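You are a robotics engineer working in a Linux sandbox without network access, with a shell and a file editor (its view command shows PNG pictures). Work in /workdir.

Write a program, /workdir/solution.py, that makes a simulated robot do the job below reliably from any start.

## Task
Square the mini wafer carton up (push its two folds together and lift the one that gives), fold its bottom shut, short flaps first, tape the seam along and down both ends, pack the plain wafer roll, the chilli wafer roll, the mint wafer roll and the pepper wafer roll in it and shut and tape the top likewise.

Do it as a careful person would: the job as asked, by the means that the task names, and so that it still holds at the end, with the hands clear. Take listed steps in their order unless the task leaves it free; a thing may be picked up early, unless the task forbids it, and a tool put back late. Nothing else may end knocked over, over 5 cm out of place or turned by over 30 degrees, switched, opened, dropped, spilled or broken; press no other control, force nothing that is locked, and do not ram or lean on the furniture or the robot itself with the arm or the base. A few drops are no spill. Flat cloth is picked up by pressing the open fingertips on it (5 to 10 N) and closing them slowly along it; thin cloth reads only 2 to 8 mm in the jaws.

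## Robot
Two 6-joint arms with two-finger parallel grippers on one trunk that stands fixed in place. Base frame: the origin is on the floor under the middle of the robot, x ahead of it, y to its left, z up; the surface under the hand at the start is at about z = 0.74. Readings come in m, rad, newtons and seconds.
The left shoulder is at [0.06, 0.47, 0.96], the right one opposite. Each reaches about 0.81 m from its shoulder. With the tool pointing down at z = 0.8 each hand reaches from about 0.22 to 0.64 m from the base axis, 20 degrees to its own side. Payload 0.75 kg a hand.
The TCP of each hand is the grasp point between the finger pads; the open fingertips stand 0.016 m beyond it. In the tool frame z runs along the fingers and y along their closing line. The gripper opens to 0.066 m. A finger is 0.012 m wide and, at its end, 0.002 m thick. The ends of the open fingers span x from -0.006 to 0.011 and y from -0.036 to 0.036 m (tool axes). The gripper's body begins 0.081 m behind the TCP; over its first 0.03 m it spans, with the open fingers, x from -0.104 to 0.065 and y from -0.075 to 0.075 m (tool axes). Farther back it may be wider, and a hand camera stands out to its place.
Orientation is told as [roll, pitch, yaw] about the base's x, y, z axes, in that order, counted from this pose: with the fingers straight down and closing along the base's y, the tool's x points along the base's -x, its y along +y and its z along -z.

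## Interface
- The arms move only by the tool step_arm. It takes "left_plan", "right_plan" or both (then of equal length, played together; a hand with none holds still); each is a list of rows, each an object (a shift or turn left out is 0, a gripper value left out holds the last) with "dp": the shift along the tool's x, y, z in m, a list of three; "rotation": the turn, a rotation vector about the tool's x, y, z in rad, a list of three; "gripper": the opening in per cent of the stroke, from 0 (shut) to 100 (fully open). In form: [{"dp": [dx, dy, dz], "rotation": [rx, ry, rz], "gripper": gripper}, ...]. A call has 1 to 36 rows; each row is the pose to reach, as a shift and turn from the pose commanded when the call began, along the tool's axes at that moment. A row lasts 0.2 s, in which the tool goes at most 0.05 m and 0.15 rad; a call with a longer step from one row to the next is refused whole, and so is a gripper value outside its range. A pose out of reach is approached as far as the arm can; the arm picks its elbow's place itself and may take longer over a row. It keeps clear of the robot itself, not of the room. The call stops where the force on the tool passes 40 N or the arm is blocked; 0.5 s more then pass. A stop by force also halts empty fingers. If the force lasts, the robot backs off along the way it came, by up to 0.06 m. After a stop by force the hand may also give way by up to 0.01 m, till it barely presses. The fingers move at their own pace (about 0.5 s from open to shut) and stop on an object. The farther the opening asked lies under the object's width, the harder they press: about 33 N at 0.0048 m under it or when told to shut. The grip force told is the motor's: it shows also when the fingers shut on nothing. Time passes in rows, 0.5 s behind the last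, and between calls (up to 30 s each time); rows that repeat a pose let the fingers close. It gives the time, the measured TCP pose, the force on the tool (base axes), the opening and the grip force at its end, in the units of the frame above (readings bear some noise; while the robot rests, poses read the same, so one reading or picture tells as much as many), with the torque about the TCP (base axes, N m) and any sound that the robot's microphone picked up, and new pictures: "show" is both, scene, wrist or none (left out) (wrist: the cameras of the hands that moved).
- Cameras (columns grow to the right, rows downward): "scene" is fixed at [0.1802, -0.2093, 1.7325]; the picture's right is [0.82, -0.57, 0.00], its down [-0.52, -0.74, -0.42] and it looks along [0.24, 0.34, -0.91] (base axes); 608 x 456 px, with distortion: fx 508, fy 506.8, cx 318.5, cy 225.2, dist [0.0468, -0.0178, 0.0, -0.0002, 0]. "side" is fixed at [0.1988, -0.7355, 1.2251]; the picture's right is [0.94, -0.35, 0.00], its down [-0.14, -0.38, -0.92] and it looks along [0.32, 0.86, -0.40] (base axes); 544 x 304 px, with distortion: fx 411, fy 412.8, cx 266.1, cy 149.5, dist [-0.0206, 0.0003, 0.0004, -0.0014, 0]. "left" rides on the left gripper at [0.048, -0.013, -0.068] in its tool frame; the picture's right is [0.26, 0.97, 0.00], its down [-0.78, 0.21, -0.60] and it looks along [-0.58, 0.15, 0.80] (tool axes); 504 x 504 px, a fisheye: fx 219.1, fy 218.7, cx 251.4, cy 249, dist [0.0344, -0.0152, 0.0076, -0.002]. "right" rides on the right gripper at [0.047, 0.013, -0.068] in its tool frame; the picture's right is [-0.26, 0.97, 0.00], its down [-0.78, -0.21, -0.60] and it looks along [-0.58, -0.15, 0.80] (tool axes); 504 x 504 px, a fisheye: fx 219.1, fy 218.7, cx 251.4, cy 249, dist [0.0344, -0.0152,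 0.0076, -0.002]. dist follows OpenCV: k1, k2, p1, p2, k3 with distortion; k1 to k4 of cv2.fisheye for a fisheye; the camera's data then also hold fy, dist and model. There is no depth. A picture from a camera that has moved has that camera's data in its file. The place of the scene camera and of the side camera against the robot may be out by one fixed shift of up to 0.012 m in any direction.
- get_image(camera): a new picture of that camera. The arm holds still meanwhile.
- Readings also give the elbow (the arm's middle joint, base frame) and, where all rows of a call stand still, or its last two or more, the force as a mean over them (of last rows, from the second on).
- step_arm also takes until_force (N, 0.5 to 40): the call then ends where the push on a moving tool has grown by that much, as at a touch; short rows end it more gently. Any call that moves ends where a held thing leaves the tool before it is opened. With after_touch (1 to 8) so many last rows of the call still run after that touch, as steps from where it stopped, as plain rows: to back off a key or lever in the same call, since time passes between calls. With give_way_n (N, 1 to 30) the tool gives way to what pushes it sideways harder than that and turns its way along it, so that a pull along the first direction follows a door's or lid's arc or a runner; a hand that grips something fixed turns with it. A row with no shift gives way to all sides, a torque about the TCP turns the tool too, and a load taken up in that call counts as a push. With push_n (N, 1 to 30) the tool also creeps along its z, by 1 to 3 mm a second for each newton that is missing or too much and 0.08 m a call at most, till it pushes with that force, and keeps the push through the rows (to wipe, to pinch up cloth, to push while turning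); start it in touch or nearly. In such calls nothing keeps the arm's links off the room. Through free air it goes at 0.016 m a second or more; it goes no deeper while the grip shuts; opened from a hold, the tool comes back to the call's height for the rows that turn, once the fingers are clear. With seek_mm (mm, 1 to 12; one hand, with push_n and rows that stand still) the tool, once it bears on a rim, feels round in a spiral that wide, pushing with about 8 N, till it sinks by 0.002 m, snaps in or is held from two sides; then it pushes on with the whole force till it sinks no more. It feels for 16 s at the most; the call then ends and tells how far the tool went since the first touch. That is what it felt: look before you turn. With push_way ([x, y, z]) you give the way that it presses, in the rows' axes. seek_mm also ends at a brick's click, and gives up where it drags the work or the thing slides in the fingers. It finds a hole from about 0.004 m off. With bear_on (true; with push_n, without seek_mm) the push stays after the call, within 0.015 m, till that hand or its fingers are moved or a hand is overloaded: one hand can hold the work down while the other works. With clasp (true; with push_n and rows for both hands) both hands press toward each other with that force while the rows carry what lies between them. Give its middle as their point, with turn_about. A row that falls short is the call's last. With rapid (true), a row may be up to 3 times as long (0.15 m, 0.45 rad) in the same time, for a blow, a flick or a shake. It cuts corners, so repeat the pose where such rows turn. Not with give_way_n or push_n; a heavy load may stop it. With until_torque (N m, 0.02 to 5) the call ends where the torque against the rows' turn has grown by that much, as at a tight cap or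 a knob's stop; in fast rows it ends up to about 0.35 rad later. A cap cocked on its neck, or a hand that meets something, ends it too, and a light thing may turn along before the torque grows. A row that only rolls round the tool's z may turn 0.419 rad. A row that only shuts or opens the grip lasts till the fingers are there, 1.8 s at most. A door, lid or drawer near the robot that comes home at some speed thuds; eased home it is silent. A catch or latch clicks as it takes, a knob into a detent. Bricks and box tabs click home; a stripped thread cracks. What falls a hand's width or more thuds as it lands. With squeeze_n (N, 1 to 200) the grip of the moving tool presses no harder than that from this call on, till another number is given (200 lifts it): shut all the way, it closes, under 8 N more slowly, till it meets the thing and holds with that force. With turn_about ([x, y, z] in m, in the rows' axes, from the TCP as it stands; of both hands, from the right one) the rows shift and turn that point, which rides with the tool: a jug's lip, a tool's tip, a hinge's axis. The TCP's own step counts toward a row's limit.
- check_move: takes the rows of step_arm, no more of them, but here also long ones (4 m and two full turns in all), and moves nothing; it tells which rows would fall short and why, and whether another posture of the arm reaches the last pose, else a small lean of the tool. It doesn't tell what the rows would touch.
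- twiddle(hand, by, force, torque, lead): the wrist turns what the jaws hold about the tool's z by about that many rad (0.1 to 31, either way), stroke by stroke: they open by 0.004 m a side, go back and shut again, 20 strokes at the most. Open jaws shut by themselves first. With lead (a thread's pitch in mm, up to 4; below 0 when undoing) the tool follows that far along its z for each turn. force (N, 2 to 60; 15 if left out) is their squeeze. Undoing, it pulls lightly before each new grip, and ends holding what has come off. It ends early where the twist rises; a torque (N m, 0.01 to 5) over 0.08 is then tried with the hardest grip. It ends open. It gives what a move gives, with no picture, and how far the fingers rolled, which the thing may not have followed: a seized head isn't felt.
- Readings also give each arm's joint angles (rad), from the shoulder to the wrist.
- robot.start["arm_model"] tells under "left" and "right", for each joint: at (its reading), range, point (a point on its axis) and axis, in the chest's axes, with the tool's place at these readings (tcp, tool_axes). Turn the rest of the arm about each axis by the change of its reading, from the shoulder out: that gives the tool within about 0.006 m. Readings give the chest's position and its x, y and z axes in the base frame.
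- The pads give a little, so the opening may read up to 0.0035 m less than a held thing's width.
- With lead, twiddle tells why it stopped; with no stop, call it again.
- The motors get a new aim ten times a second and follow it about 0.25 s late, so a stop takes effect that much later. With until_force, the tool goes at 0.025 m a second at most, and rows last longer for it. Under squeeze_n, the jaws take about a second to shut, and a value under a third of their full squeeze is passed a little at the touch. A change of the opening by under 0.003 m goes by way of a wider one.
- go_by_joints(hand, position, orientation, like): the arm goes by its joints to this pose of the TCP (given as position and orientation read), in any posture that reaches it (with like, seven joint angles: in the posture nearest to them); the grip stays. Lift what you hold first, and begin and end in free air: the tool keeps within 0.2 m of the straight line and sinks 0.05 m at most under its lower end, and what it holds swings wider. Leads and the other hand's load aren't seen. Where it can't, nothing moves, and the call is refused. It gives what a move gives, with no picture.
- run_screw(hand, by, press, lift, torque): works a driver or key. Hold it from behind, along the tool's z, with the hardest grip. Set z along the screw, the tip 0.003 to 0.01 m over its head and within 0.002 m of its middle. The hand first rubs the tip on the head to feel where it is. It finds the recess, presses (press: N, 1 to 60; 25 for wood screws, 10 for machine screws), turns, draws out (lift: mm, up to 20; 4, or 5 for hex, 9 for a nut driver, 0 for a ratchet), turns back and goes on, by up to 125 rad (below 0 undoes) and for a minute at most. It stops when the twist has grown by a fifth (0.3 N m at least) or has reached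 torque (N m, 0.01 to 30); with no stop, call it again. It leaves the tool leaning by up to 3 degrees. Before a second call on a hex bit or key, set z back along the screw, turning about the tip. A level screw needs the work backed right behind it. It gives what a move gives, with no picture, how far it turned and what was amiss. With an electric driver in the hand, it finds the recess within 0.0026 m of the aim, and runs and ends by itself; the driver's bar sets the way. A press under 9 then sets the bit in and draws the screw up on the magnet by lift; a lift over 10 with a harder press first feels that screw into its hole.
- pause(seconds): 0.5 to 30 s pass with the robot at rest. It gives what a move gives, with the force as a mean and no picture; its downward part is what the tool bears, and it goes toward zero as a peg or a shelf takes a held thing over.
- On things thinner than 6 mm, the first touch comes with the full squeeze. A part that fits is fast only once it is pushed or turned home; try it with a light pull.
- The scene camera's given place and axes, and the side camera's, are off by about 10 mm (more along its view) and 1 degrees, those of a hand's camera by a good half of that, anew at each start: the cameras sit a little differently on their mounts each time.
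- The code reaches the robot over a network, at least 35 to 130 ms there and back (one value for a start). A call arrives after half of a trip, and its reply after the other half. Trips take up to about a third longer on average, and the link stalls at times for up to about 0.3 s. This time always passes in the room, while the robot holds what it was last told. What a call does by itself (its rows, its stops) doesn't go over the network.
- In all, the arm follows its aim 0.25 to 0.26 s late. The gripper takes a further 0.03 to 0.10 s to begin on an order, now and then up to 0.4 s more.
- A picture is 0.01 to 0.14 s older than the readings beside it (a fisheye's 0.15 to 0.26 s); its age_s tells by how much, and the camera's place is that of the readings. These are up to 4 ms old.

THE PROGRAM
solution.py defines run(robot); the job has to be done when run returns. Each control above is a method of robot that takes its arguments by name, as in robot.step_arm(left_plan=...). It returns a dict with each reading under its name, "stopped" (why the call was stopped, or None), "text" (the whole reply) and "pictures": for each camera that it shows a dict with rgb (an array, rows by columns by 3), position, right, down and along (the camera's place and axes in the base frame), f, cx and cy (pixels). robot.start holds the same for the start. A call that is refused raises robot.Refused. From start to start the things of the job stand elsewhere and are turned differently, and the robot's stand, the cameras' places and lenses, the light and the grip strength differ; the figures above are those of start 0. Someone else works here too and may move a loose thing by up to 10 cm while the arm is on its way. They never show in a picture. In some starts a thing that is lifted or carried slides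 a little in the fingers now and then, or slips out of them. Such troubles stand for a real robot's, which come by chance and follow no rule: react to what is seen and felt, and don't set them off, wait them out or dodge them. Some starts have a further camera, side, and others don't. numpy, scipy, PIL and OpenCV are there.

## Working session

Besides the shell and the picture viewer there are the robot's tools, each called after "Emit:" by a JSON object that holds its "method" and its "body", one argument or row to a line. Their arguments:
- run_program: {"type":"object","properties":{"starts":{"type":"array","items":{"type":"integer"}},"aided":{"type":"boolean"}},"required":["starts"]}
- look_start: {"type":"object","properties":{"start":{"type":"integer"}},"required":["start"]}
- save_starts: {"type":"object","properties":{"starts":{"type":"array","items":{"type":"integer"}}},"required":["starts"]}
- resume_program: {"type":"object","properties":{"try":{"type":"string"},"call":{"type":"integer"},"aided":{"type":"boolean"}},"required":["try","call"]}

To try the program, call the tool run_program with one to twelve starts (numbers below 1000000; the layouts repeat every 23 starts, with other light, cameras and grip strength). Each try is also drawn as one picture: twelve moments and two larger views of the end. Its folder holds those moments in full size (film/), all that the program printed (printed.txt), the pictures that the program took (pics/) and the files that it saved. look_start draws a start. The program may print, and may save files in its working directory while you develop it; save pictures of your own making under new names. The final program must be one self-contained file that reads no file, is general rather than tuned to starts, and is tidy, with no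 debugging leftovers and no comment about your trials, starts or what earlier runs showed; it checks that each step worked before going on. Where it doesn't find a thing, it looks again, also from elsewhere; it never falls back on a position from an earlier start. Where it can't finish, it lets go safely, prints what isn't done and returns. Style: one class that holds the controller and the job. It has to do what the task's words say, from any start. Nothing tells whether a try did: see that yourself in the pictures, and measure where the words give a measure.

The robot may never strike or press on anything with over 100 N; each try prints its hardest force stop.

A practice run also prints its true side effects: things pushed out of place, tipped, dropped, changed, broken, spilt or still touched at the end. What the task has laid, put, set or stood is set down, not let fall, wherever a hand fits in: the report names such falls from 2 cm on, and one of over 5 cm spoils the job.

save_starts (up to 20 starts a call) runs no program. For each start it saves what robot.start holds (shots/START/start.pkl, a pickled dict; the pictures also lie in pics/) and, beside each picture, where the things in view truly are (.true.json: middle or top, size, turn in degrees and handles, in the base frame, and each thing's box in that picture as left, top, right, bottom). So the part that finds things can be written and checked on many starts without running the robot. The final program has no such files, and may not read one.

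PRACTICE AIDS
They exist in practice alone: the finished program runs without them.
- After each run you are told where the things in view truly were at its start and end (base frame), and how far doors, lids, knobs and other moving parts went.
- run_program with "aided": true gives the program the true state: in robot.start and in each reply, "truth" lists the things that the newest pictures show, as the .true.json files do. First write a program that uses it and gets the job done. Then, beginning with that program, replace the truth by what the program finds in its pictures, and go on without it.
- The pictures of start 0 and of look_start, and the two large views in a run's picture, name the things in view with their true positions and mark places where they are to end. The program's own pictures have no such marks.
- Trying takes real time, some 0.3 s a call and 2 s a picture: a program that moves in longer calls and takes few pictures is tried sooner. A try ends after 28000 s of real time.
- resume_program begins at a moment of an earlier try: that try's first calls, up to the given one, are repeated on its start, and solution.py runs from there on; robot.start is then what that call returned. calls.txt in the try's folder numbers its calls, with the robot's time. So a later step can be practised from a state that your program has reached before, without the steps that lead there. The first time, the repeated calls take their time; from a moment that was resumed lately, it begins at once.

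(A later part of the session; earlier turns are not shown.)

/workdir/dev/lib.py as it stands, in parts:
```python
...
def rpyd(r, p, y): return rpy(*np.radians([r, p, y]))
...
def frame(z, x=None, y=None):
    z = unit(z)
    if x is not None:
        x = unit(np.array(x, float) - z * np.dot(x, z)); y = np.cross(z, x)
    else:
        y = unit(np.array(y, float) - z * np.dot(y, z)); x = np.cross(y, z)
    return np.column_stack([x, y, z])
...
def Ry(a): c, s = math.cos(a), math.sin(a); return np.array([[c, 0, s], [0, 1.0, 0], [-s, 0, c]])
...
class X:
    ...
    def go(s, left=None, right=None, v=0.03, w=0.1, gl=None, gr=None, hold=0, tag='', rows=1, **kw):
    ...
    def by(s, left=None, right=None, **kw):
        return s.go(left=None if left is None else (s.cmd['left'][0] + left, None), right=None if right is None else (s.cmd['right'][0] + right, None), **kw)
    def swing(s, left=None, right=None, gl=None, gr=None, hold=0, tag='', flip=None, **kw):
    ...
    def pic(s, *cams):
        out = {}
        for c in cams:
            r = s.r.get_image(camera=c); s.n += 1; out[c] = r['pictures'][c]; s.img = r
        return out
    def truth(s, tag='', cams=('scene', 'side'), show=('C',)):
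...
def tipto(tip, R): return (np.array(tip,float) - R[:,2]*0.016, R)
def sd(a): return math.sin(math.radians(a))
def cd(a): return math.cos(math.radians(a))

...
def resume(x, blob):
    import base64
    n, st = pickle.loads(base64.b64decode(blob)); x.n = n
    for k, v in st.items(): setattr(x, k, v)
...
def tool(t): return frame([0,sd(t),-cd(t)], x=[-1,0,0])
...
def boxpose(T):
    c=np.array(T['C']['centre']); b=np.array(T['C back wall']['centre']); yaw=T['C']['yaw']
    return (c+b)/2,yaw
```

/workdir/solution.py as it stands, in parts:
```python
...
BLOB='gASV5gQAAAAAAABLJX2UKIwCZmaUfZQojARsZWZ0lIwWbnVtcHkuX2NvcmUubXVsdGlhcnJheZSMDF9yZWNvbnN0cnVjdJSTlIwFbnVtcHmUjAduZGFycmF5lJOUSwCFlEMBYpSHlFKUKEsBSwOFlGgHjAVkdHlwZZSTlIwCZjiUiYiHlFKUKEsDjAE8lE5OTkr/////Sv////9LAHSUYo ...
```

Emit:
{"method": "resume_program", "body": {
  "try": "runs/022_start15",
  "call": 37,
  "aided": true
}}

```text
start 15: the program ran to its end; ended at 72 s after 19 calls; force stops 0; side effects: none; picture: runs/024_start15/film.png
truly, at the start (base frame, m): mini wafer carton middle [0.365, 0.032, 0.742], turned -90.0 degrees; plain wafer roll middle [0.25, 0.27, 0.765], turned -88.0 degrees; mini wafer carton inside top [0.33, 0.032, 0.816], turned -90.0 degrees; chilli wafer roll middle [0.336, 0.262, 0.765], turned -93.0 degrees; mint wafer roll middle [0.422, 0.27, 0.765], turned -89.0 degrees; pepper wafer roll middle [0.508, 0.262, 0.765], turned -92.0 degrees; mini wafer carton front bottom flap middle [0.287, 0.032, 0.742], turned to 0.0 degrees (shut 90.0, open 0.0); mini wafer carton back bottom flap middle [0.287, -0.112, 0.751], turned to 0.0 degrees (shut 90.0, open 0.0); mini wafer carton left bottom flap middle [0.291, 0.08, 0.748], turned to 0.0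 degrees (shut 90.0, open 0.0); mini wafer carton back wall middle [0.365, -0.112, 0.751], turned to 178.0 degrees (shut 90.0, open 0.0); mini wafer carton left wall middle [0.365, 0.08, 0.748], turned to 2.0 degrees (shut 90.0, open 0.0); mini wafer carton front top flap middle [0.443, 0.032, 0.742], turned to 0.0 degrees (shut 90.0, open 0.0); mini wafer carton back top flap middle [0.443, -0.112, 0.751], turned to 0.0 degrees (shut 90.0, open 0.0); mini wafer carton left top flap middle [0.439, 0.08, 0.748], turned to 0.0 degrees (shut 90.0, open 0.0)
truly, at the end (base frame, m): mini wafer carton middle [0.291, -0.055, 0.854], turned -89.0 degrees; plain wafer roll middle [0.25, 0.27, 0.765], turned -88.0 degrees; mini wafer carton inside top [0.365, -0.054, 0.889], turned -89.0 degrees; chilli wafer roll middle [0.336, 0.262, 0.765], turned -93.0 degrees; mint wafer roll middle [0.422, 0.27, 0.765], turned -89.0 degrees; pepper wafer roll middle [0.508, 0.262, 0.765], turned -92.0 degrees; mini wafer carton left bottom flap middle [0.362, 0.034, 0.911], turned to 56.4 degrees (shut 90.0, open 0.0); mini wafer carton right bottom flap middle [0.368, -0.15, 0.913], turned to 52.2 degrees (shut 90.0, open 0.0); mini wafer carton left wall middle [0.363, 0.064, 0.854], turned to 87.0 degrees (shut 90.0, open 0.0); mini wafer carton right wall middle [0.368, -0.179, 0.854], turned to 87.0 degrees (shut 90.0, open 0.0); mini wafer carton front bottom flap middle [0.29, -0.055, 0.932], turned to -1.4 degrees (shut 90.0, open 0.0); mini wafer carton back bottom flap middle [0.441, -0.06, 0.932], turned to -1.4 degrees (shut 90.0, open 0.0); mini wafer carton back wall middle [0.44, -0.06, 0.854], turned to 93.0 degrees (shut 90.0, open 0.0); mini wafer carton left top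 flap middle [0.363, 0.064, 0.78], turned to 0.0 degrees (shut 90.0, open 0.0); mini wafer carton right top flap middle [0.367, -0.179, 0.78], turned to -0.0 degrees (shut 90.0, open 0.0); mini wafer carton front top flap middle [0.292, -0.055, 0.776], turned to 1.5 degrees (shut 90.0, open 0.0)
truly, parts that move: mini wafer carton front bottom flap turns from 90 (shut) to 0 (open) degrees: 0 at the start, -1.5 to 0.2 on the way, -1.4 at the end; mini wafer carton back bottom flap turns from 90 (shut) to 0 (open) degrees: 0 at the start, -1.5 to 0 on the way, -1.4 at the end; mini wafer carton left bottom flap turns from 90 (shut) to 0 (open) degrees: 0 at the start, 0 to 107 on the way, 56.4 at the end; mini wafer carton back wall turns from 90 (shut) to 0 (open) degrees: 178 at the start, 92.7 to 178 on the way, 93 at the end; mini wafer carton left wall turns from 90 (shut) to 0 (open) degrees: 2 at the start, 2 to 87.3 on the way, 87 at the end; mini wafer carton front top flap turns from 90 (shut) to 0 (open) degrees: 0 at the start, 0 to 1.5 on the way, 1.5 at the end; mini wafer carton back top flap turns from 90 (shut) to 0 (open) degrees: 0 at the start, 0 to 0.4 on the way, 0.3 at the end; mini wafer carton left top flap turns from 90 (shut) to 0 (open) degrees: 0 at the start, 0 to 0 on the way, 0 at the end
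#40 set |r 440,-71,919 e=-0,-1,-3 eR=-0,0,0 F=6,6,4 g=2.6/22
#44  walls r/b/l 74.8/105.2/74.8 bottom f/b/l/r 0.2/-1.3/0/-0 top f/b/l/r ?/0/0/-0 | C [0.294, -0.041, 0.854] yaw -88.0 tilt 90
[ 0.367 -0.057  0.854] -88.0
#46 pre |l 368,103,943 e=1,1,1 eR=0,-0,-0 F=-2,3,-1 g=0.1/0 |r 367,-217,941 e=-0,-1,-1 eR=-0,-0,0 F=1,-1,2 g=0.1/17
#47 45 |l 371,48,940 e=4,4,1 eR=0,-0,0 F=-3,8,3 g=0.1/0 |r 369,-162,939 e=2,-4,0 eR=-1,-0,-0 F=-3,-7,2 g=0.1/17
#48  walls r/b/l 84.7/95.3/84.7 bottom f/b/l/r -1/-1.5/39.6/43.3 top f/b/l/r 1/?/0/-0 | C [0.296, -0.059, 0.854] yaw -89.0 tilt 90
#49 90 |l 370,25,911 e=3,-1,6 eR=-0,-0,0 F=-1,5,6 g=0.1/0 |r 368,-141,908 e=1,-2,3 eR=0,-1,-0 F=1,-1,4 g=0.1/18
#50  walls r/b/l 87.3/92.7/87.3 bottom f/b/l/r -1.5/-1.5/87.6/81.7 top f/b/l/r ?/0.4/0/-0 | C [0.295, -0.066, 0.854] yaw -89.0 tilt 90
#51 115 |l 369,25,895 e=2,-2,11 eR=-1,-0,0 F=-0,1,10 g=0.1/0 |r 368,-140,887 e=1,1,4 eR=0,0,-0 F=1,0,4 g=0.1/17
#52  walls r/b/l 87.3/92.7/87.3 bottom f/b/l/r -1.5/-1.5/107/101.2 top f/b/l/r ?/0.3/0/-0 | C [0.294, -0.066, 0.854] yaw -89.0 tilt 90
#54 off |l 366,78,1002 e=-1,0,-2 eR=0,0,0 F=-0,0,-3 g=0.1/0 |r 368,-191,1002 e=1,0,-2 eR=-0,0,-0 F=0,-0,-2 g=0.1/18
#56  walls r/b/l 87/93/87 bottom f/b/l/r -1.4/-1.4/56.4/52.2 top f/b/l/r 1.5/?/0/-0 | C [0.291, -0.055, 0.854] yaw -89.0 tilt 90
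```

```bash
cd /workdir && cat > dev/e1.py <<'E'
def run(robot):
    x = X(robot); resume(x,BLOB)
    RS=frame(-Z,x=-EY)
    x.go(left=([0.38,0.22,1.0],None),right=([0.40,-0.10,1.0],None),gr=60)
    x.go(right=[([0.42,-0.08,0.995],Ry(math.radians(-8))@RS),([0.435,-0.08,0.985],Ry(math.radians(-4))@RS),([0.44,-0.08,0.93],RS)],tag='over'); x.go(gr=0,hold=2,tag='pinch')
    x.go(right=[([0.44,-0.08,0.945],None),([0.41,-0.115,0.945],rpyd(0,0,0)),([0.41,-0.115,0.927],None)],tag='yaw'); x.go(gr=60,hold=1); x.by(right=[0,0,0.075]); T=x.truth()
    C,yaw=boxpose(T); print(C,yaw)
    def tip(s,al,r=0.055,off=0.006): 
        d=np.array([0,-s*sd(al),cd(al)]); n=np.array([0,s*cd(al),sd(al)])
        return tipto(np.array([C[0],C[1]+s*0.0725,0.894])+d*r+n*off,tool(-s*50))
    x.swing(right=([0.42,-0.19,1.02],tool(50)),gr=0)
    x.go(left=tip(1,-25),right=tip(-1,-25),gl=0,tag='pre')
    for a0,a1 in ((0,20),(20,45),(45,70),(70,98)):
        A=np.linspace(a0,a1,3)
        x.go(left=[tip(1,a) for a in A],right=[tip(-1,a) for a in A],v=0.01,hold=2,tag=f'{a1}'); x.truth(cams=('side',))
    x.pic('scene')
E
T="T['C']['centre']=[0.43,0.03,0.85];T['C back wall']['centre']=[0.43,-0.115,0.85]" dev/mk.py dev/e1.py 24 56
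```

```text
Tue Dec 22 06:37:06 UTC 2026
/workdir/runs/024_start15 56 54 off None
dry run ok
```

Emit:
{"method": "resume_program", "body": {
  "try": "runs/024_start15",
  "call": 56,
  "aided": true
}}

```text
start 15: the program ran to its end; ended at 101 s after 19 calls; force stops 3, the hardest at 40 N; side effects: mixed case back bottom is still touched; mixed case front bottom is still touched; picture: runs/025_start15/film.png
truly, at the start (base frame, m): mini wafer carton middle [0.365, 0.032, 0.742], turned -90.0 degrees; plain wafer roll middle [0.25, 0.27, 0.765], turned -88.0 degrees; mini wafer carton inside top [0.33, 0.032, 0.816], turned -90.0 degrees; chilli wafer roll middle [0.336, 0.262, 0.765], turned -93.0 degrees; mint wafer roll middle [0.422, 0.27, 0.765], turned -89.0 degrees; pepper wafer roll middle [0.508, 0.262, 0.765], turned -92.0 degrees; mini wafer carton front bottom flap middle [0.287, 0.032, 0.742], turned to 0.0 degrees (shut 90.0, open 0.0); mini wafer carton back bottom flap middle [0.287, -0.112, 0.751], turned to 0.0 degrees (shut 90.0, open 0.0); mini wafer carton left bottom flap middle [0.291, 0.08, 0.748], turned to 0.0 degrees (shut 90.0, open 0.0); mini wafer carton back wall middle [0.365, -0.112, 0.751], turned to 178.0 degrees (shut 90.0, open 0.0); mini wafer carton left wall middle [0.365, 0.08, 0.748], turned to 2.0 degrees (shut 90.0, open 0.0); mini wafer carton front top flap middle [0.443, 0.032, 0.742], turned to 0.0 degrees (shut 90.0, open 0.0); mini wafer carton back top flap middle [0.443, -0.112, 0.751], turned to 0.0 degrees (shut 90.0, open 0.0); mini wafer carton left top flap middle [0.439, 0.08, 0.748], turned to 0.0 degrees (shut 90.0, open 0.0)
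truly, at the end (base frame, m): mini wafer carton middle [0.48, 0.022, 0.854], turned -178.0 degrees; plain wafer roll middle [0.25, 0.27, 0.765], turned -88.0 degrees; mini wafer carton inside top [0.483, -0.052, 0.889], turned -178.0 degrees; chilli wafer roll middle [0.336, 0.262, 0.765], turned -93.0 degrees; mint wafer roll middle [0.422, 0.27, 0.765], turned -89.0 degrees; pepper wafer roll middle [0.508, 0.262, 0.765], turned -92.0 degrees; mini wafer carton front bottom flap middle [0.48, 0.019, 0.931], turned to 4.3 degrees (shut 90.0, open 0.0); mini wafer carton back bottom flap middle [0.485, -0.124, 0.931], turned to 4.3 degrees (shut 90.0, open 0.0); mini wafer carton back wall middle [0.485, -0.127, 0.854], turned to 90.2 degrees (shut 90.0, open 0.0); mini wafer carton right bottom flap middle [0.39, -0.056, 0.913], turned to 52.3 degrees (shut 90.0, open 0.0); mini wafer carton left bottom flap middle [0.574, -0.049, 0.911], turned to 56.4 degrees (shut 90.0, open 0.0); mini wafer carton right wall middle [0.361, -0.057, 0.854], turned to 89.8 degrees (shut 90.0, open 0.0); mini wafer carton front top flap middle [0.48, 0.022, 0.776], turned to -0.9 degrees (shut 90.0, open 0.0); mini wafer carton left wall middle [0.605, -0.048, 0.854], turned to 89.8 degrees (shut 90.0, open 0.0); mini wafer carton back top flap middle [0.485, -0.126, 0.776], turned to 1.2 degrees (shut 90.0, open 0.0); mini wafer carton right top flap middle [0.361, -0.057, 0.78], turned to -0.0 degrees (shut 90.0, open 0.0)
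truly, parts that move: mini wafer carton front bottom flap turns from 90 (shut) to 0 (open) degrees: 0 at the start, -1.5 to 4.6 on the way, 4.3 at the end; mini wafer carton back bottom flap turns from 90 (shut) to 0 (open) degrees: 0 at the start, -1.5 to 4.5 on the way, 4.3 at the end; mini wafer carton left bottom flap turns from 90 (shut) to 0 (open) degrees: 0 at the start, 0 to 107 on the way, 56.4 at the end; mini wafer carton back wall turns from 90 (shut) to 0 (open) degrees: 178 at the start, 90 to 178 on the way, 90.2 at the end; mini wafer carton left wall turns from 90 (shut) to 0 (open) degrees: 2 at the start, 2 to 90 on the way, 89.8 at the end; mini wafer carton front top flap turns from 90 (shut) to 0 (open) degrees: 0 at the start, -0.9 to 1.5 on the way, -0.9 at the end; mini wafer carton back top flap turns from 90 (shut) to 0 (open) degrees: 0 at the start, 0 to 1.2 on the way, 1.2 at the end; mini wafer carton left top flap turns from 90 (shut) to 0 (open) degrees: 0 at the start, 0 to 0 on the way, 0 at the end
#58 over |r 441,-81,930 e=1,-1,0 eR=-0,-0,-0 F=0,2,1 g=40.0/0
#59 pinch |r 441,-81,927 e=1,-1,-3 eR=-0,0,0 F=-3,-2,1 g=2.4/22
#60 yaw |r 410,-115,928 e=1,0,1 eR=0,-0,-0 F=-1,0,3 g=2.4/22
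#64  walls r/b/l 86.4/93.6/86.4 bottom f/b/l/r -1.4/-0.3/56.3/52.1 top f/b/l/r 1.5/0.3/?/-0 | C [0.438, 0.032, 0.854] yaw -178.0 tilt 90
[ 0.436 -0.042  0.854] -178.0
#66 pre |l 435,74,950 e=-1,3,-1 eR=0,0,-0 F=-4,2,-0 g=0.1/0 |r 436,-156,952 e=0,-1,0 eR=-0,0,0 F=-3,-1,0 g=0.0/17
#67 20 |l 444,43,958 e=8,13,0 eR=1,-0,1 F=-7,21,6 g=0.1/0 |r 447,-128,958 e=11,-15,0 eR=-1,-1,-1 F=-4,-19,4 g=0.0/17
#68  walls r/b/l 89.8/90.2/89.8 bottom f/b/l/r 4.6/4.4/56.4/52.3 top f/b/l/r 1.1/0.3/?/-0 | C [0.447, 0.03, 0.854] yaw 180.0 tilt 90
#69 45 STOP=stopped in row 6 (left hand): the force on the tool passed its limit at 40 N (the readings |l 461,41,957 e=25,33,10 eR=1,-1,3 F=3,0,1 g=0.1/0 |r 466,-133,959 e=30,-41,11 eR=-1,-2,-4 F=2,-2,1 g=0.0/17
#70  walls r/b/l 90/90/90 bottom f/b/l/r 4.2/4.5/56.4/52.3 top f/b/l/r -0.3/0.7/?/-0 | C [0.464, 0.026, 0.854] yaw -180.0 tilt 90
#71 70 STOP=stopped in row 9 (right hand): the force on the tool passed its limit at 40 N (the reading |l 471,38,956 e=35,45,28 eR=1,-2,4 F=1,2,1 g=0.1/0 |r 481,-136,958 e=45,-59,29 eR=-1,-3,-6 F=4,-2,2 g=0.0/17
#72  walls r/b/l 90/90/90 bottom f/b/l/r 4.2/4.5/56.4/52.3 top f/b/l/r -0/0.4/?/-0 | C [0.475, 0.023, 0.854] yaw -178.0 tilt 90
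#73 98 STOP=stopped in row 8 (left hand): the force on the tool passed its limit at 40 N (the readings |l 476,37,956 e=40,49,54 eR=0,-3,4 F=0,1,2 g=0.1/0 |r 485,-138,956 e=49,-67,54 eR=-1,-4,-7 F=-0,-2,1 g=0.0/17
#74  walls r/b/l 89.8/90.2/89.8 bottom f/b/l/r 4.3/4.3/56.4/52.4 top f/b/l/r -0.9/1.2/?/-0 | C [0.48, 0.022, 0.854] yaw -178.0 tilt 90
```

```bash
cd /workdir && cat > dev/e1.py <<'E'
def run(robot):
    x = X(robot); resume(x,BLOB)
    robot.pause(seconds=20); x.n+=1
    x.truth(cams=('side',))
    x.by(left=[0,0.02,0.09],right=[0,-0.02,0.09],tag='off'); T=x.truth()
    C,yaw=boxpose(T); print(C,yaw)
    def tip(s,al,r=0.04,off=0.006,t=10): 
        d=np.array([0,-s*sd(al),cd(al)]); n=np.array([0,s*cd(al),sd(al)])
        return tipto(np.array([C[0]+0.014,C[1]+s*0.12,0.889])+d*r+n*off,Ry(math.radians(-12))@tool(-s*t))
    x.go(left=tip(1,30,0.06,t=20),right=tip(-1,30,0.06,t=20),tag='pre')
    for a0,a1 in ((60,110),(110,135),(135,155)):
        A=np.linspace(a0,a1,4)
        x.go(left=[tip(1,a) for a in A],right=[tip(-1,a) for a in A],v=0.015,hold=2,tag=f'{a1}'); x.truth(cams=('side',))
    x.pic('scene')
    x.by(left=[0,0,0.09],right=[0,0,0.09],tag='off'); x.truth()
E
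dev/mk.py dev/e1.py 24 52
```

```text
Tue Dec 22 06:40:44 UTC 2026
/workdir/runs/024_start15 52 51 115 None
dry run ok
```

Emit:
{"method": "resume_program", "body": {
  "try": "runs/024_start15",
  "call": 52,
  "aided": true
}}

```text
start 15: the program ran to its end; ended at 102 s after 16 calls; force stops 0; side effects: none; picture: runs/026_start15/film.png
truly, at the start (base frame, m): mini wafer carton middle [0.365, 0.032, 0.742], turned -90.0 degrees; plain wafer roll middle [0.25, 0.27, 0.765], turned -88.0 degrees; mini wafer carton inside top [0.33, 0.032, 0.816], turned -90.0 degrees; chilli wafer roll middle [0.336, 0.262, 0.765], turned -93.0 degrees; mint wafer roll middle [0.422, 0.27, 0.765], turned -89.0 degrees; pepper wafer roll middle [0.508, 0.262, 0.765], turned -92.0 degrees; mini wafer carton front bottom flap middle [0.287, 0.032, 0.742], turned to 0.0 degrees (shut 90.0, open 0.0); mini wafer carton back bottom flap middle [0.287, -0.112, 0.751], turned to 0.0 degrees (shut 90.0, open 0.0); mini wafer carton left bottom flap middle [0.291, 0.08, 0.748], turned to 0.0 degrees (shut 90.0, open 0.0); mini wafer carton back wall middle [0.365, -0.112, 0.751], turned to 178.0 degrees (shut 90.0, open 0.0); mini wafer carton left wall middle [0.365, 0.08, 0.748], turned to 2.0 degrees (shut 90.0, open 0.0); mini wafer carton front top flap middle [0.443, 0.032, 0.742], turned to 0.0 degrees (shut 90.0, open 0.0); mini wafer carton back top flap middle [0.443, -0.112, 0.751], turned to 0.0 degrees (shut 90.0, open 0.0); mini wafer carton left top flap middle [0.439, 0.08, 0.748], turned to 0.0 degrees (shut 90.0, open 0.0)
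truly, at the end (base frame, m): mini wafer carton middle [0.29, -0.062, 0.854], turned -89.0 degrees; plain wafer roll middle [0.25, 0.27, 0.765], turned -88.0 degrees; mini wafer carton inside top [0.364, -0.06, 0.889], turned -89.0 degrees; chilli wafer roll middle [0.336, 0.262, 0.765], turned -93.0 degrees; mint wafer roll middle [0.422, 0.27, 0.765], turned -89.0 degrees; pepper wafer roll middle [0.508, 0.262, 0.765], turned -92.0 degrees; mini wafer carton right bottom flap middle [0.367, -0.149, 0.898], turned to 78.6 degrees (shut 90.0, open 0.0); mini wafer carton left bottom flap middle [0.361, 0.022, 0.898], turned to 78.6 degrees (shut 90.0, open 0.0); mini wafer carton right wall middle [0.367, -0.186, 0.854], turned to 87.3 degrees (shut 90.0, open 0.0); mini wafer carton left wall middle [0.362, 0.058, 0.854], turned to 87.3 degrees (shut 90.0, open 0.0); mini wafer carton back bottom flap middle [0.439, -0.065, 0.932], turned to -1.4 degrees (shut 90.0, open 0.0); mini wafer carton front bottom flap middle [0.289, -0.062, 0.932], turned to -1.4 degrees (shut 90.0, open 0.0); mini wafer carton back wall middle [0.438, -0.065, 0.854], turned to 92.7 degrees (shut 90.0, open 0.0); mini wafer carton left top flap middle [0.362, 0.058, 0.78], turned to 0.0 degrees (shut 90.0, open 0.0); mini wafer carton back top flap middle [0.438, -0.065, 0.776], turned to 0.3 degrees (shut 90.0, open 0.0); mini wafer carton front top flap middle [0.29, -0.062, 0.776], turned to 1.0 degrees (shut 90.0, open 0.0)
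truly, parts that move: mini wafer carton front bottom flap turns from 90 (shut) to 0 (open) degrees: 0 at the start, -1.5 to 0.2 on the way, -1.4 at the end; mini wafer carton back bottom flap turns from 90 (shut) to 0 (open) degrees: 0 at the start, -1.5 to 0 on the way, -1.4 at the end; mini wafer carton left bottom flap turns from 90 (shut) to 0 (open) degrees: 0 at the start, 0 to 144.9 on the way, 78.6 at the end; mini wafer carton back wall turns from 90 (shut) to 0 (open) degrees: 178 at the start, 92.6 to 178 on the way, 92.7 at the end; mini wafer carton left wall turns from 90 (shut) to 0 (open) degrees: 2 at the start, 2 to 87.4 on the way, 87.3 at the end; mini wafer carton front top flap turns from 90 (shut) to 0 (open) degrees: 0 at the start, 0 to 1.5 on the way, 1 at the end; mini wafer carton back top flap turns from 90 (shut) to 0 (open) degrees: 0 at the start, 0 to 0.4 on the way, 0.3 at the end; mini wafer carton left top flap turns from 90 (shut) to 0 (open) degrees: 0 at the start, 0 to 0 on the way, 0 at the end
#54  walls r/b/l 87.4/92.6/87.4 bottom f/b/l/r -1.4/-1.4/107/105.1 top f/b/l/r ?/0.3/0/-0 | C [0.294, -0.066, 0.854] yaw -89.0 tilt 90
#55 off |l 366,49,972 e=-1,1,-1 eR=0,0,0 F=0,0,-2 g=0.1/0 |r 367,-161,972 e=-0,0,-2 eR=-0,-0,-0 F=0,-0,-2 g=0.0/17
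#57  walls r/b/l 87.3/92.7/87.3 bottom f/b/l/r -1.4/-1.4/63.6/62.5 top f/b/l/r 1.5/?/0/-0 | C [0.292, -0.061, 0.854] yaw -89.0 tilt 90
[ 0.366 -0.063  0.854] -89.0
#58 pre |l 376,38,958 e=-0,1,-1 eR=-0,0,0 F=-3,4,-2 g=0.1/0 |r 376,-164,959 e=-1,-0,0 eR=0,0,-0 F=-4,-2,-1 g=0.0/17
#59 110 |l 378,20,900 e=1,0,4 eR=-0,-0,0 F=1,-0,5 g=0.2/0 |r 378,-147,900 e=1,-1,4 eR=0,-0,-0 F=0,-0,5 g=0.0/18
#60  walls r/b/l 87.4/92.6/87.4 bottom f/b/l/r -1.4/-1.4/105.2/105.2 top f/b/l/r ?/0.3/0/-0 | C [0.292, -0.061, 0.854] yaw -89.0 tilt 90
#61 135 |l 378,25,887 e=1,-3,6 eR=-0,-0,0 F=2,-5,4 g=0.1/0 |r 376,-151,884 e=-0,2,4 eR=0,-0,-0 F=1,3,5 g=0.0/17
#62  walls r/b/l 87.4/92.6/87.4 bottom f/b/l/r -1.4/-1.4/126/129.4 top f/b/l/r ?/0.3/0/-0 | C [0.292, -0.061, 0.854] yaw -89.0 tilt 90
#63 155 |l 376,33,877 e=-1,-4,6 eR=-1,-0,-0 F=3,-7,2 g=0.1/0 |r 376,-158,876 e=-1,6,5 eR=1,-1,0 F=2,7,4 g=0.0/17
#64  walls r/b/l 87.1/92.9/87.1 bottom f/b/l/r -1.4/-1.4/144.9/144.1 top f/b/l/r ?/0.3/0/-0 | C [0.292, -0.061, 0.854] yaw -89.0 tilt 90
#66 off |l 376,39,960 e=-1,1,-0 eR=-0,0,-0 F=-0,-0,-2 g=0.1/0 |r 375,-164,960 e=-2,-0,-1 eR=0,0,0 F=1,0,-1 g=0.0/17
#68  walls r/b/l 87.3/92.7/87.3 bottom f/b/l/r -1.4/-1.4/78.6/78.6 top f/b/l/r ?/0.3/0/-0 | C [0.29, -0.062, 0.854] yaw -89.0 tilt 90
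```

```bash
cd /workdir; ls; ls dev runs; cat dev/lib.py
```

```text
__pycache__
dev
pics
runs
shots
solution.py
start0
tmp
dev:
an1.py
an2.py
cam.py
e1.py
e2.py
lib.py
m.py
mk.py
mk.sh

runs:
003_start7
004_start15
005_start15
006_start15
007_start15
008_start15
009_start15
010_start15
010_start8
011_start12
011_start9
012_start15
013_start15
014_start15
015_start15
016_start15
017_start15
018_start15
019_start15
020_start15
021_start15
022_start15
023_start15
024_start15
025_start15
026_start15
import math, time, json, pickle, os
import numpy as np, cv2
from scipy.spatial.transform import Rotation as Rot, Slerp
np.set_printoptions(precision=4, suppress=True, linewidth=160)
R0 = np.diag([-1.0, 1.0, -1.0])
def rpy(r, p, y): return Rot.from_euler('xyz', [r, p, y]).as_matrix() @ R0
def rpyd(r, p, y): return rpy(*np.radians([r, p, y]))
def to_rpy(R): return Rot.from_matrix(R @ R0.T).as_euler('xyz')
def unit(v): v = np.array(v, float); return v / np.linalg.norm(v)
def frame(z, x=None, y=None):
    z = unit(z)
    if x is not None:
        x = unit(np.array(x, float) - z * np.dot(x, z)); y = np.cross(z, x)
    else:
        y = unit(np.array(y, float) - z * np.dot(y, z)); x = np.cross(y, z)
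    return np.column_stack([x, y, z])
def rv(R): return Rot.from_matrix(R).as_rotvec()
def rot(v): return Rot.from_rotvec(np.array(v, float)).as_matrix()
HANDS = ('left', 'right')

UP, FORE, HANDLEN, BEND = 0.3059, 0.3, 0.1997, 0.1974
QLO = np.array([-3.054, -1.815, 0.035, -3.054, -1.832, -3.054]); QHI = np.array([3.054, 1.221, 3.106, 3.054, 2.199, 3.054])
SH = np.array([0.06, -0.47, 0.96]); MIR = np.diag([1.0, -1.0, 1.0])
def Rz(a): c, s = math.cos(a), math.sin(a); return np.array([[c, -s, 0], [s, c, 0], [0, 0, 1.0]])
def Ry(a): c, s = math.cos(a), math.sin(a); return np.array([[c, 0, s], [0, 1.0, 0], [-s, 0, c]])
def Rx(a): c, s = math.cos(a), math.sin(a); return np.array([[1.0, 0, 0], [0, c, -s], [0, s, c]])
def fk(h, q, full=False):
    el = SH + Rz(q[0]) @ Ry(q[1] + BEND)[:, 2] * UP
    F = Rz(q[0]) @ Ry(q[1] + q[2]); w = el + F[:, 2] * FORE
    R = F @ Rz(q[3]) @ Ry(q[4]) @ Rz(q[5]); p = w + R[:, 2] * HANDLEN
    if h == 'left': p, R, el, w = MIR @ p, MIR @ R @ MIR, MIR @ el, MIR @ w
    return (p, R, el, w) if full else (p, R)
def ik(h, p, R, near=None, flip=None):
    p = np.array(p, float)
    if h == 'left': p, R = MIR @ p, MIR @ R @ MIR
    w = p - R[:, 2] * HANDLEN - SH; d = np.linalg.norm(w)
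    c = (d * d - UP * UP - FORE * FORE) / (2 * UP * FORE)
    if c > 1: return None
    e = math.acos(c); q0 = math.atan2(w[1], w[0])
    a = math.atan2(math.hypot(w[0], w[1]), w[2]) - math.atan2(FORE * math.sin(e), UP + FORE * c)
    W = (Rz(q0) @ Ry(a + e)).T @ R
    q4 = math.acos(np.clip(W[2, 2], -1, 1)); q3 = math.atan2(W[1, 2], W[0, 2]); q5 = math.atan2(W[2, 1], -W[2, 0])
    wrap = lambda v: (v + math.pi) % (2 * math.pi) - math.pi
    S = [np.array([q0, a - BEND, e + BEND, q3, q4, q5]), np.array([q0, a - BEND, e + BEND, wrap(q3 + math.pi), -q4, wrap(q5 + math.pi)])]
    if near is None: return S[1 if flip else 0]
    for q in S: q[3:] = near[3:] + wrap(q[3:] - near[3:])
    return min(S, key=lambda q: np.abs(q - near).sum())
def margin(q): return -1 if q is None else min((q - QLO).min(), (QHI - q).min())
def jac(h, q):
    p, R = fk(h, q); J = np.zeros((6, 6))
    for j in range(6):
        d = np.zeros(6); d[j] = 1e-5; p2, R2 = fk(h, q + d); J[:3, j] = (p2 - p) / 1e-5; J[3:, j] = rv(R2 @ R.T) / 1e-5
    return J
def lag(q, way):
    g = UP * math.sin(q[1] + BEND) + 0.6 * FORE * math.sin(q[1] + q[2]) + 0.01
    up = np.array([3.2, 1.2 - 14 * g, 3.4, 3, 3.5, 3.3]); dn = np.array([-2.9, -15 - 82 * g, -13.6, -3, -3.7, -3.3])
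    return ((up + dn) / 2 + way * (up - dn) / 2) / 1000
KJ=np.array([150,230,220,55,75,10.0])
class X:
    strict = True
    def __init__(s, robot):
        s.r = robot; s.last = robot.start; s.n = 0; s.moved = HANDS
        s.raw = {h: s.meas(h) for h in HANDS}; s.cmd = dict(s.raw)
        s.ff = {h: np.zeros(3) for h in HANDS}; s.qd = {h: s.q(h) for h in HANDS}; s.way = {h: np.zeros(6) for h in HANDS}
    def save(s): return {k: getattr(s, k) for k in ('raw', 'cmd', 'qd', 'way')}
    def mark(s, name): pickle.dump((s.n, s.save()), open(f'mark_{name}.pkl', 'wb')); print('MARK', name, s.n)
    def meas(s, h): return np.array(s.last[h + '_position']), rpy(*s.last[h + '_orientation'])
    def q(s, h): return np.delete(np.array(s.last[h + '_joint angles']), 2)
    def sync(s, h):
        s.raw[h] = s.meas(h); s.cmd[h] = s.meas(h); s.qd[h] = s.q(h); s.ff[h] = np.zeros(3)
    def rep(s, tag='', hands=None):
        L = s.last; o = f"#{s.n} {tag}" + (f" STOP={L['stopped'][:90]}" if L['stopped'] else '')
        for h in hands or s.moved:
            p, R = s.meas(h); cp, cR = s.cmd[h]
            f = lambda v, k: ','.join(f'{a:.{k}f}' for a in v)
            o += f" |{h[0]} {f(p*1000,0)} e={f((p-cp)*1000,0)} eR={f(np.degrees(rv(R@cR.T)),0)} F={f(L.get(h+'_mean force', L[h+'_wrist_force']),0)} g={L[h+'_finger_gap']*1000:.1f}/{L[h+'_finger_force']:.0f}"
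        extra = [l for l in L['text'].split('\n') if l and not l.startswith(('left_', 'right_', 'chest', 'time', 'left joints', 'right joints', 'stops so far', 'stopped'))]
        if extra: o += '\n   T: ' + ' | '.join(extra)[:400]
        print(o)
    def log(s, tag):
        L = s.last
        with open('log.jsonl', 'a') as f:
            f.write(json.dumps({'n': s.n, 'tag': tag, 't': L['time'], 'stop': L['stopped'], **{h: {'q': s.q(h).tolist(), 'qd': s.qd[h].tolist(), 'way': s.way[h].tolist(), 'ff': s.ff[h].tolist(), 'raw': [s.raw[h][0].tolist(), s.raw[h][1].tolist()], 'F': L[h + '_wrist_force'], 'M': L[h + '_moment'], 'g': L[h + '_finger_gap'], 'gf': L[h + '_finger_force']} for h in HANDS}}) + '\n')
    def path(s, paths, tag='', fl=None, fr=None, ramp=None, **kw):
        F0 = dict(s.ff); F1 = {h: F0[h] if f is None else np.array(f, float) for h, f in (('left', fl), ('right', fr))}; s.ff = dict(F1)
        n = max(len(v) for v in paths.values()); s.moved = list(paths); rows = []
        st = {h: (s.raw[h], s.cmd[h], s.qd[h], s.way[h], None) for h in paths}
        for k in range(n):
            nx = {}; m = 1
            for h, P in paths.items():
                e = P[min(k, len(P) - 1)]; q0 = st[h][2]; q = ik(h, e[0], e[1], q0)
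                if margin(q) < 0 or np.abs(q - q0).max() > 0.7:
                    raise RuntimeError(f'reach {tag} {h} row {k}/{n} p={e[0]} q={q} from {q0}')
                way = np.clip(st[h][3] + (q - q0) / 0.002, -1, 1); f = F0[h] + (F1[h] - F0[h]) * min(1, (k + 1) / (ramp or n)); raw = fk(h, q + lag(q, way) + (jac(h, q)[:3].T @ f / KJ if f.any() else 0))
                nx[h] = (raw, (np.array(e[0]), e[1]), q, way, e[2] if len(e) > 2 else None)
                m = max(m, math.ceil(np.linalg.norm(raw[0] - st[h][0][0]) / 0.049), math.ceil(np.linalg.norm(rv(raw[1] @ st[h][0][1].T)) / 0.147))
            sub = {h: s.line(st[h][0], nx[h][0], m) for h in paths}
            for j in range(m): rows.append({h: (sub[h][j],) + nx[h][1:] for h in paths})
            st = nx
        for a in range(0, len(rows), 36):
            args = {}; chunk = rows[a:a + 36]
            for h in paths:
                p0, Ra = s.raw[h]; out = []
                for r in chunk:
                    (p, R), g = r[h][0], r[h][4]
                    row = {'dp': [float(v) for v in Ra.T @ (p - p0)], 'rotation': [float(v) for v in rv(Ra.T @ R)]}
                    if g is not None: row['gripper'] = float(g)
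                    out.append(row)
                args[h + '_plan'] = out; s.raw[h], s.cmd[h], s.qd[h], s.way[h] = chunk[-1][h][:4]
            s.last = s.r.step_arm(**args, **kw); s.n += 1
            if s.last['stopped']:
                s.rep(tag)
                for h in paths: s.sync(h)
                s.log(tag)
                return s.last
        s.log(tag)
        if tag: s.rep(tag)
        return s.last
    def line(s, a, b, n):
        w = rv(b[1] @ a[1].T)
        return [(a[0] + (b[0] - a[0]) * k / n, rot(w * k / n) @ a[1]) for k in range(1, n + 1)]
    def go(s, left=None, right=None, v=0.03, w=0.1, gl=None, gr=None, hold=0, tag='', rows=1, **kw):
        T = {}
        for h, t, g in (('left', left, gl), ('right', right, gr)):
            if t is None and g is None: continue
            if t is None: t = (None, None)
            if isinstance(t, tuple): t = [t]
            cur = s.cmd[h]; L = []
            for e in t:
                cur = (cur[0] if e[0] is None else np.array(e[0], float), cur[1] if e[1] is None else e[1]); L.append(cur)
            T[h] = L
        m = max(len(L) for L in T.values()); P = {h: [] for h in T}; cur = {h: s.cmd[h] for h in T}
        for k in range(m):
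            nx = {h: L[min(k, len(L) - 1)] for h, L in T.items()}
            n = max(max(rows, math.ceil(np.linalg.norm(nx[h][0] - cur[h][0]) / v - 1e-6), math.ceil(np.linalg.norm(rv(nx[h][1] @ cur[h][1].T)) / w)) for h in T)
            for h in T: P[h] += s.line(cur[h], nx[h], n)
            cur = nx
        for h, g in (('left', gl), ('right', gr)):
            if h in P: P[h] = [(p, R, g) for p, R in P[h] + [P[h][-1]] * hold]
        kw.setdefault('ramp', max(1, max(len(v) for v in P.values()) - hold))
        return s.path(P, tag=tag, **kw)
    def by(s, left=None, right=None, **kw):
        return s.go(left=None if left is None else (s.cmd['left'][0] + left, None), right=None if right is None else (s.cmd['right'][0] + right, None), **kw)
    def swing(s, left=None, right=None, gl=None, gr=None, hold=0, tag='', flip=None, **kw):
        Q = {}
        for h, t in (('left', left), ('right', right)):
            if t is None: continue
            b = ik(h, t[0], t[1], flip=flip)
            if margin(b) < 0: raise RuntimeError(f'reach {tag} {h} {b}')
            Q[h] = (s.qd[h], b)
        n = 2
        while True:
            P = {h: [fk(h, a + (b - a) * k / n) for k in range(n + 1)] for h, (a, b) in Q.items()}
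            if all(np.linalg.norm(u[0] - v[0]) < 0.045 and np.linalg.norm(rv(u[1].T @ v[1])) < 0.14 for L in P.values() for u, v in zip(L, L[1:])) and max(np.abs(a - b).max() for a, b in Q.values()) / n < 0.25: break
            n += 1
        G = {'left': gl, 'right': gr}
        return s.path({h: [(p, R, G[h]) for p, R in L[1:] + [L[-1]] * hold] for h, L in P.items()}, tag=tag, **kw)
    def joints(s, h, p, R, tag='', flip=None):
        q = ik(h, p, R, flip=flip); way = np.sign(q - s.q(h)); raw = fk(h, q + lag(q, way))
        s.last = s.r.go_by_joints(hand=h, position=[float(v) for v in raw[0]], orientation=[float(v) for v in to_rpy(raw[1])], like=[float(v) for v in np.insert(q, 2, 0)])
        s.cmd[h] = (np.array(p, float), R); s.raw[h] = raw; s.qd[h] = q; s.way[h] = way; s.n += 1; s.moved = [h]; s.log(tag)
        if tag: s.rep(tag)
    def pic(s, *cams):
        out = {}
        for c in cams:
            r = s.r.get_image(camera=c); s.n += 1; out[c] = r['pictures'][c]; s.img = r
        return out
    def truth(s, tag='', cams=('scene', 'side'), show=('C',)):
        T = {}
        for c in cams:
            r = s.r.get_image(camera=c); s.n += 1
            L = r.get('truth', []); L = L['things'] if isinstance(L, dict) else L
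            for t in L: T[t['name'].replace('mini wafer carton', 'C')] = t
        s.T = T
        a = lambda n: f"{T[n]['now']:g}" if n in T else '?'
        o = f"#{s.n} {tag} walls r/b/l " + '/'.join(a(f'C {w} wall') for w in ('right', 'back', 'left'))
        for e in ('bottom', 'top'): o += f" {e} f/b/l/r " + '/'.join(a(f'C {w} {e} flap') for w in ('front', 'back', 'left', 'right'))
        for n in show:
            if n in T: t = T[n]; o += f" | {n} {t.get('centre', t.get('top'))} yaw {t.get('yaw')} tilt {t.get('tilt')}"
        print(o)
        with open('truth.jsonl', 'a') as f: f.write(json.dumps({'n': s.n, 'tag': tag, 'T': T}) + '\n')
        return T

def tipto(tip, R): return (np.array(tip,float) - R[:,2]*0.016, R)
def sd(a): return math.sin(math.radians(a))
def cd(a): return math.cos(math.radians(a))

Z = np.array([0, 0, 1.0]); EX = np.array([1.0, 0, 0]); EY = np.array([0, 1.0, 0])
def resume(x, blob):
    import base64
    n, st = pickle.loads(base64.b64decode(blob)); x.n = n
    for k, v in st.items(): setattr(x, k, v)
def gunpose(P,u,psi,ag=0.04,gam=0):
    u=unit(u); a=-Z*cd(psi)-u*sd(psi); b=-u*cd(psi)+Z*sd(psi); c=np.cross(a,b)
    return np.array(P)-(0.231-ag)*a+0.030*b,frame(-c*cd(gam)+a*sd(gam),y=b)
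def guntruth(x,cams=('right',)):
    for c in cams:
        r=x.r.get_image(camera=c); x.n+=1; L=r.get('truth',[]); L=L['things'] if isinstance(L,dict) else L
        for t in L:
            if 'tape' in t['name'] and (c==cams[0] or 'gun' not in t['name']): print('  ',c,*[v for k,v in t.items() if k not in ('box','size')], 'psi', round(-11.2-math.degrees(math.atan2(t['handles'][0][0]-t['centre'][0],t['handles'][0][2]-t['centre'][2])),1) if 'handles' in t else '')
def tool(t): return frame([0,sd(t),-cd(t)], x=[-1,0,0])
def poke(xc,y,t,g,z=0.74):
    s=np.sign(t); t=abs(t); w=g/2+0.002
    return tipto([xc,y-s*w*cd(t),z+w*sd(t)],tool(s*t))
def boxpose(T):
    c=np.array(T['C']['centre']); b=np.array(T['C back wall']['centre']); yaw=T['C']['yaw']
    return (c+b)/2,yaw
```

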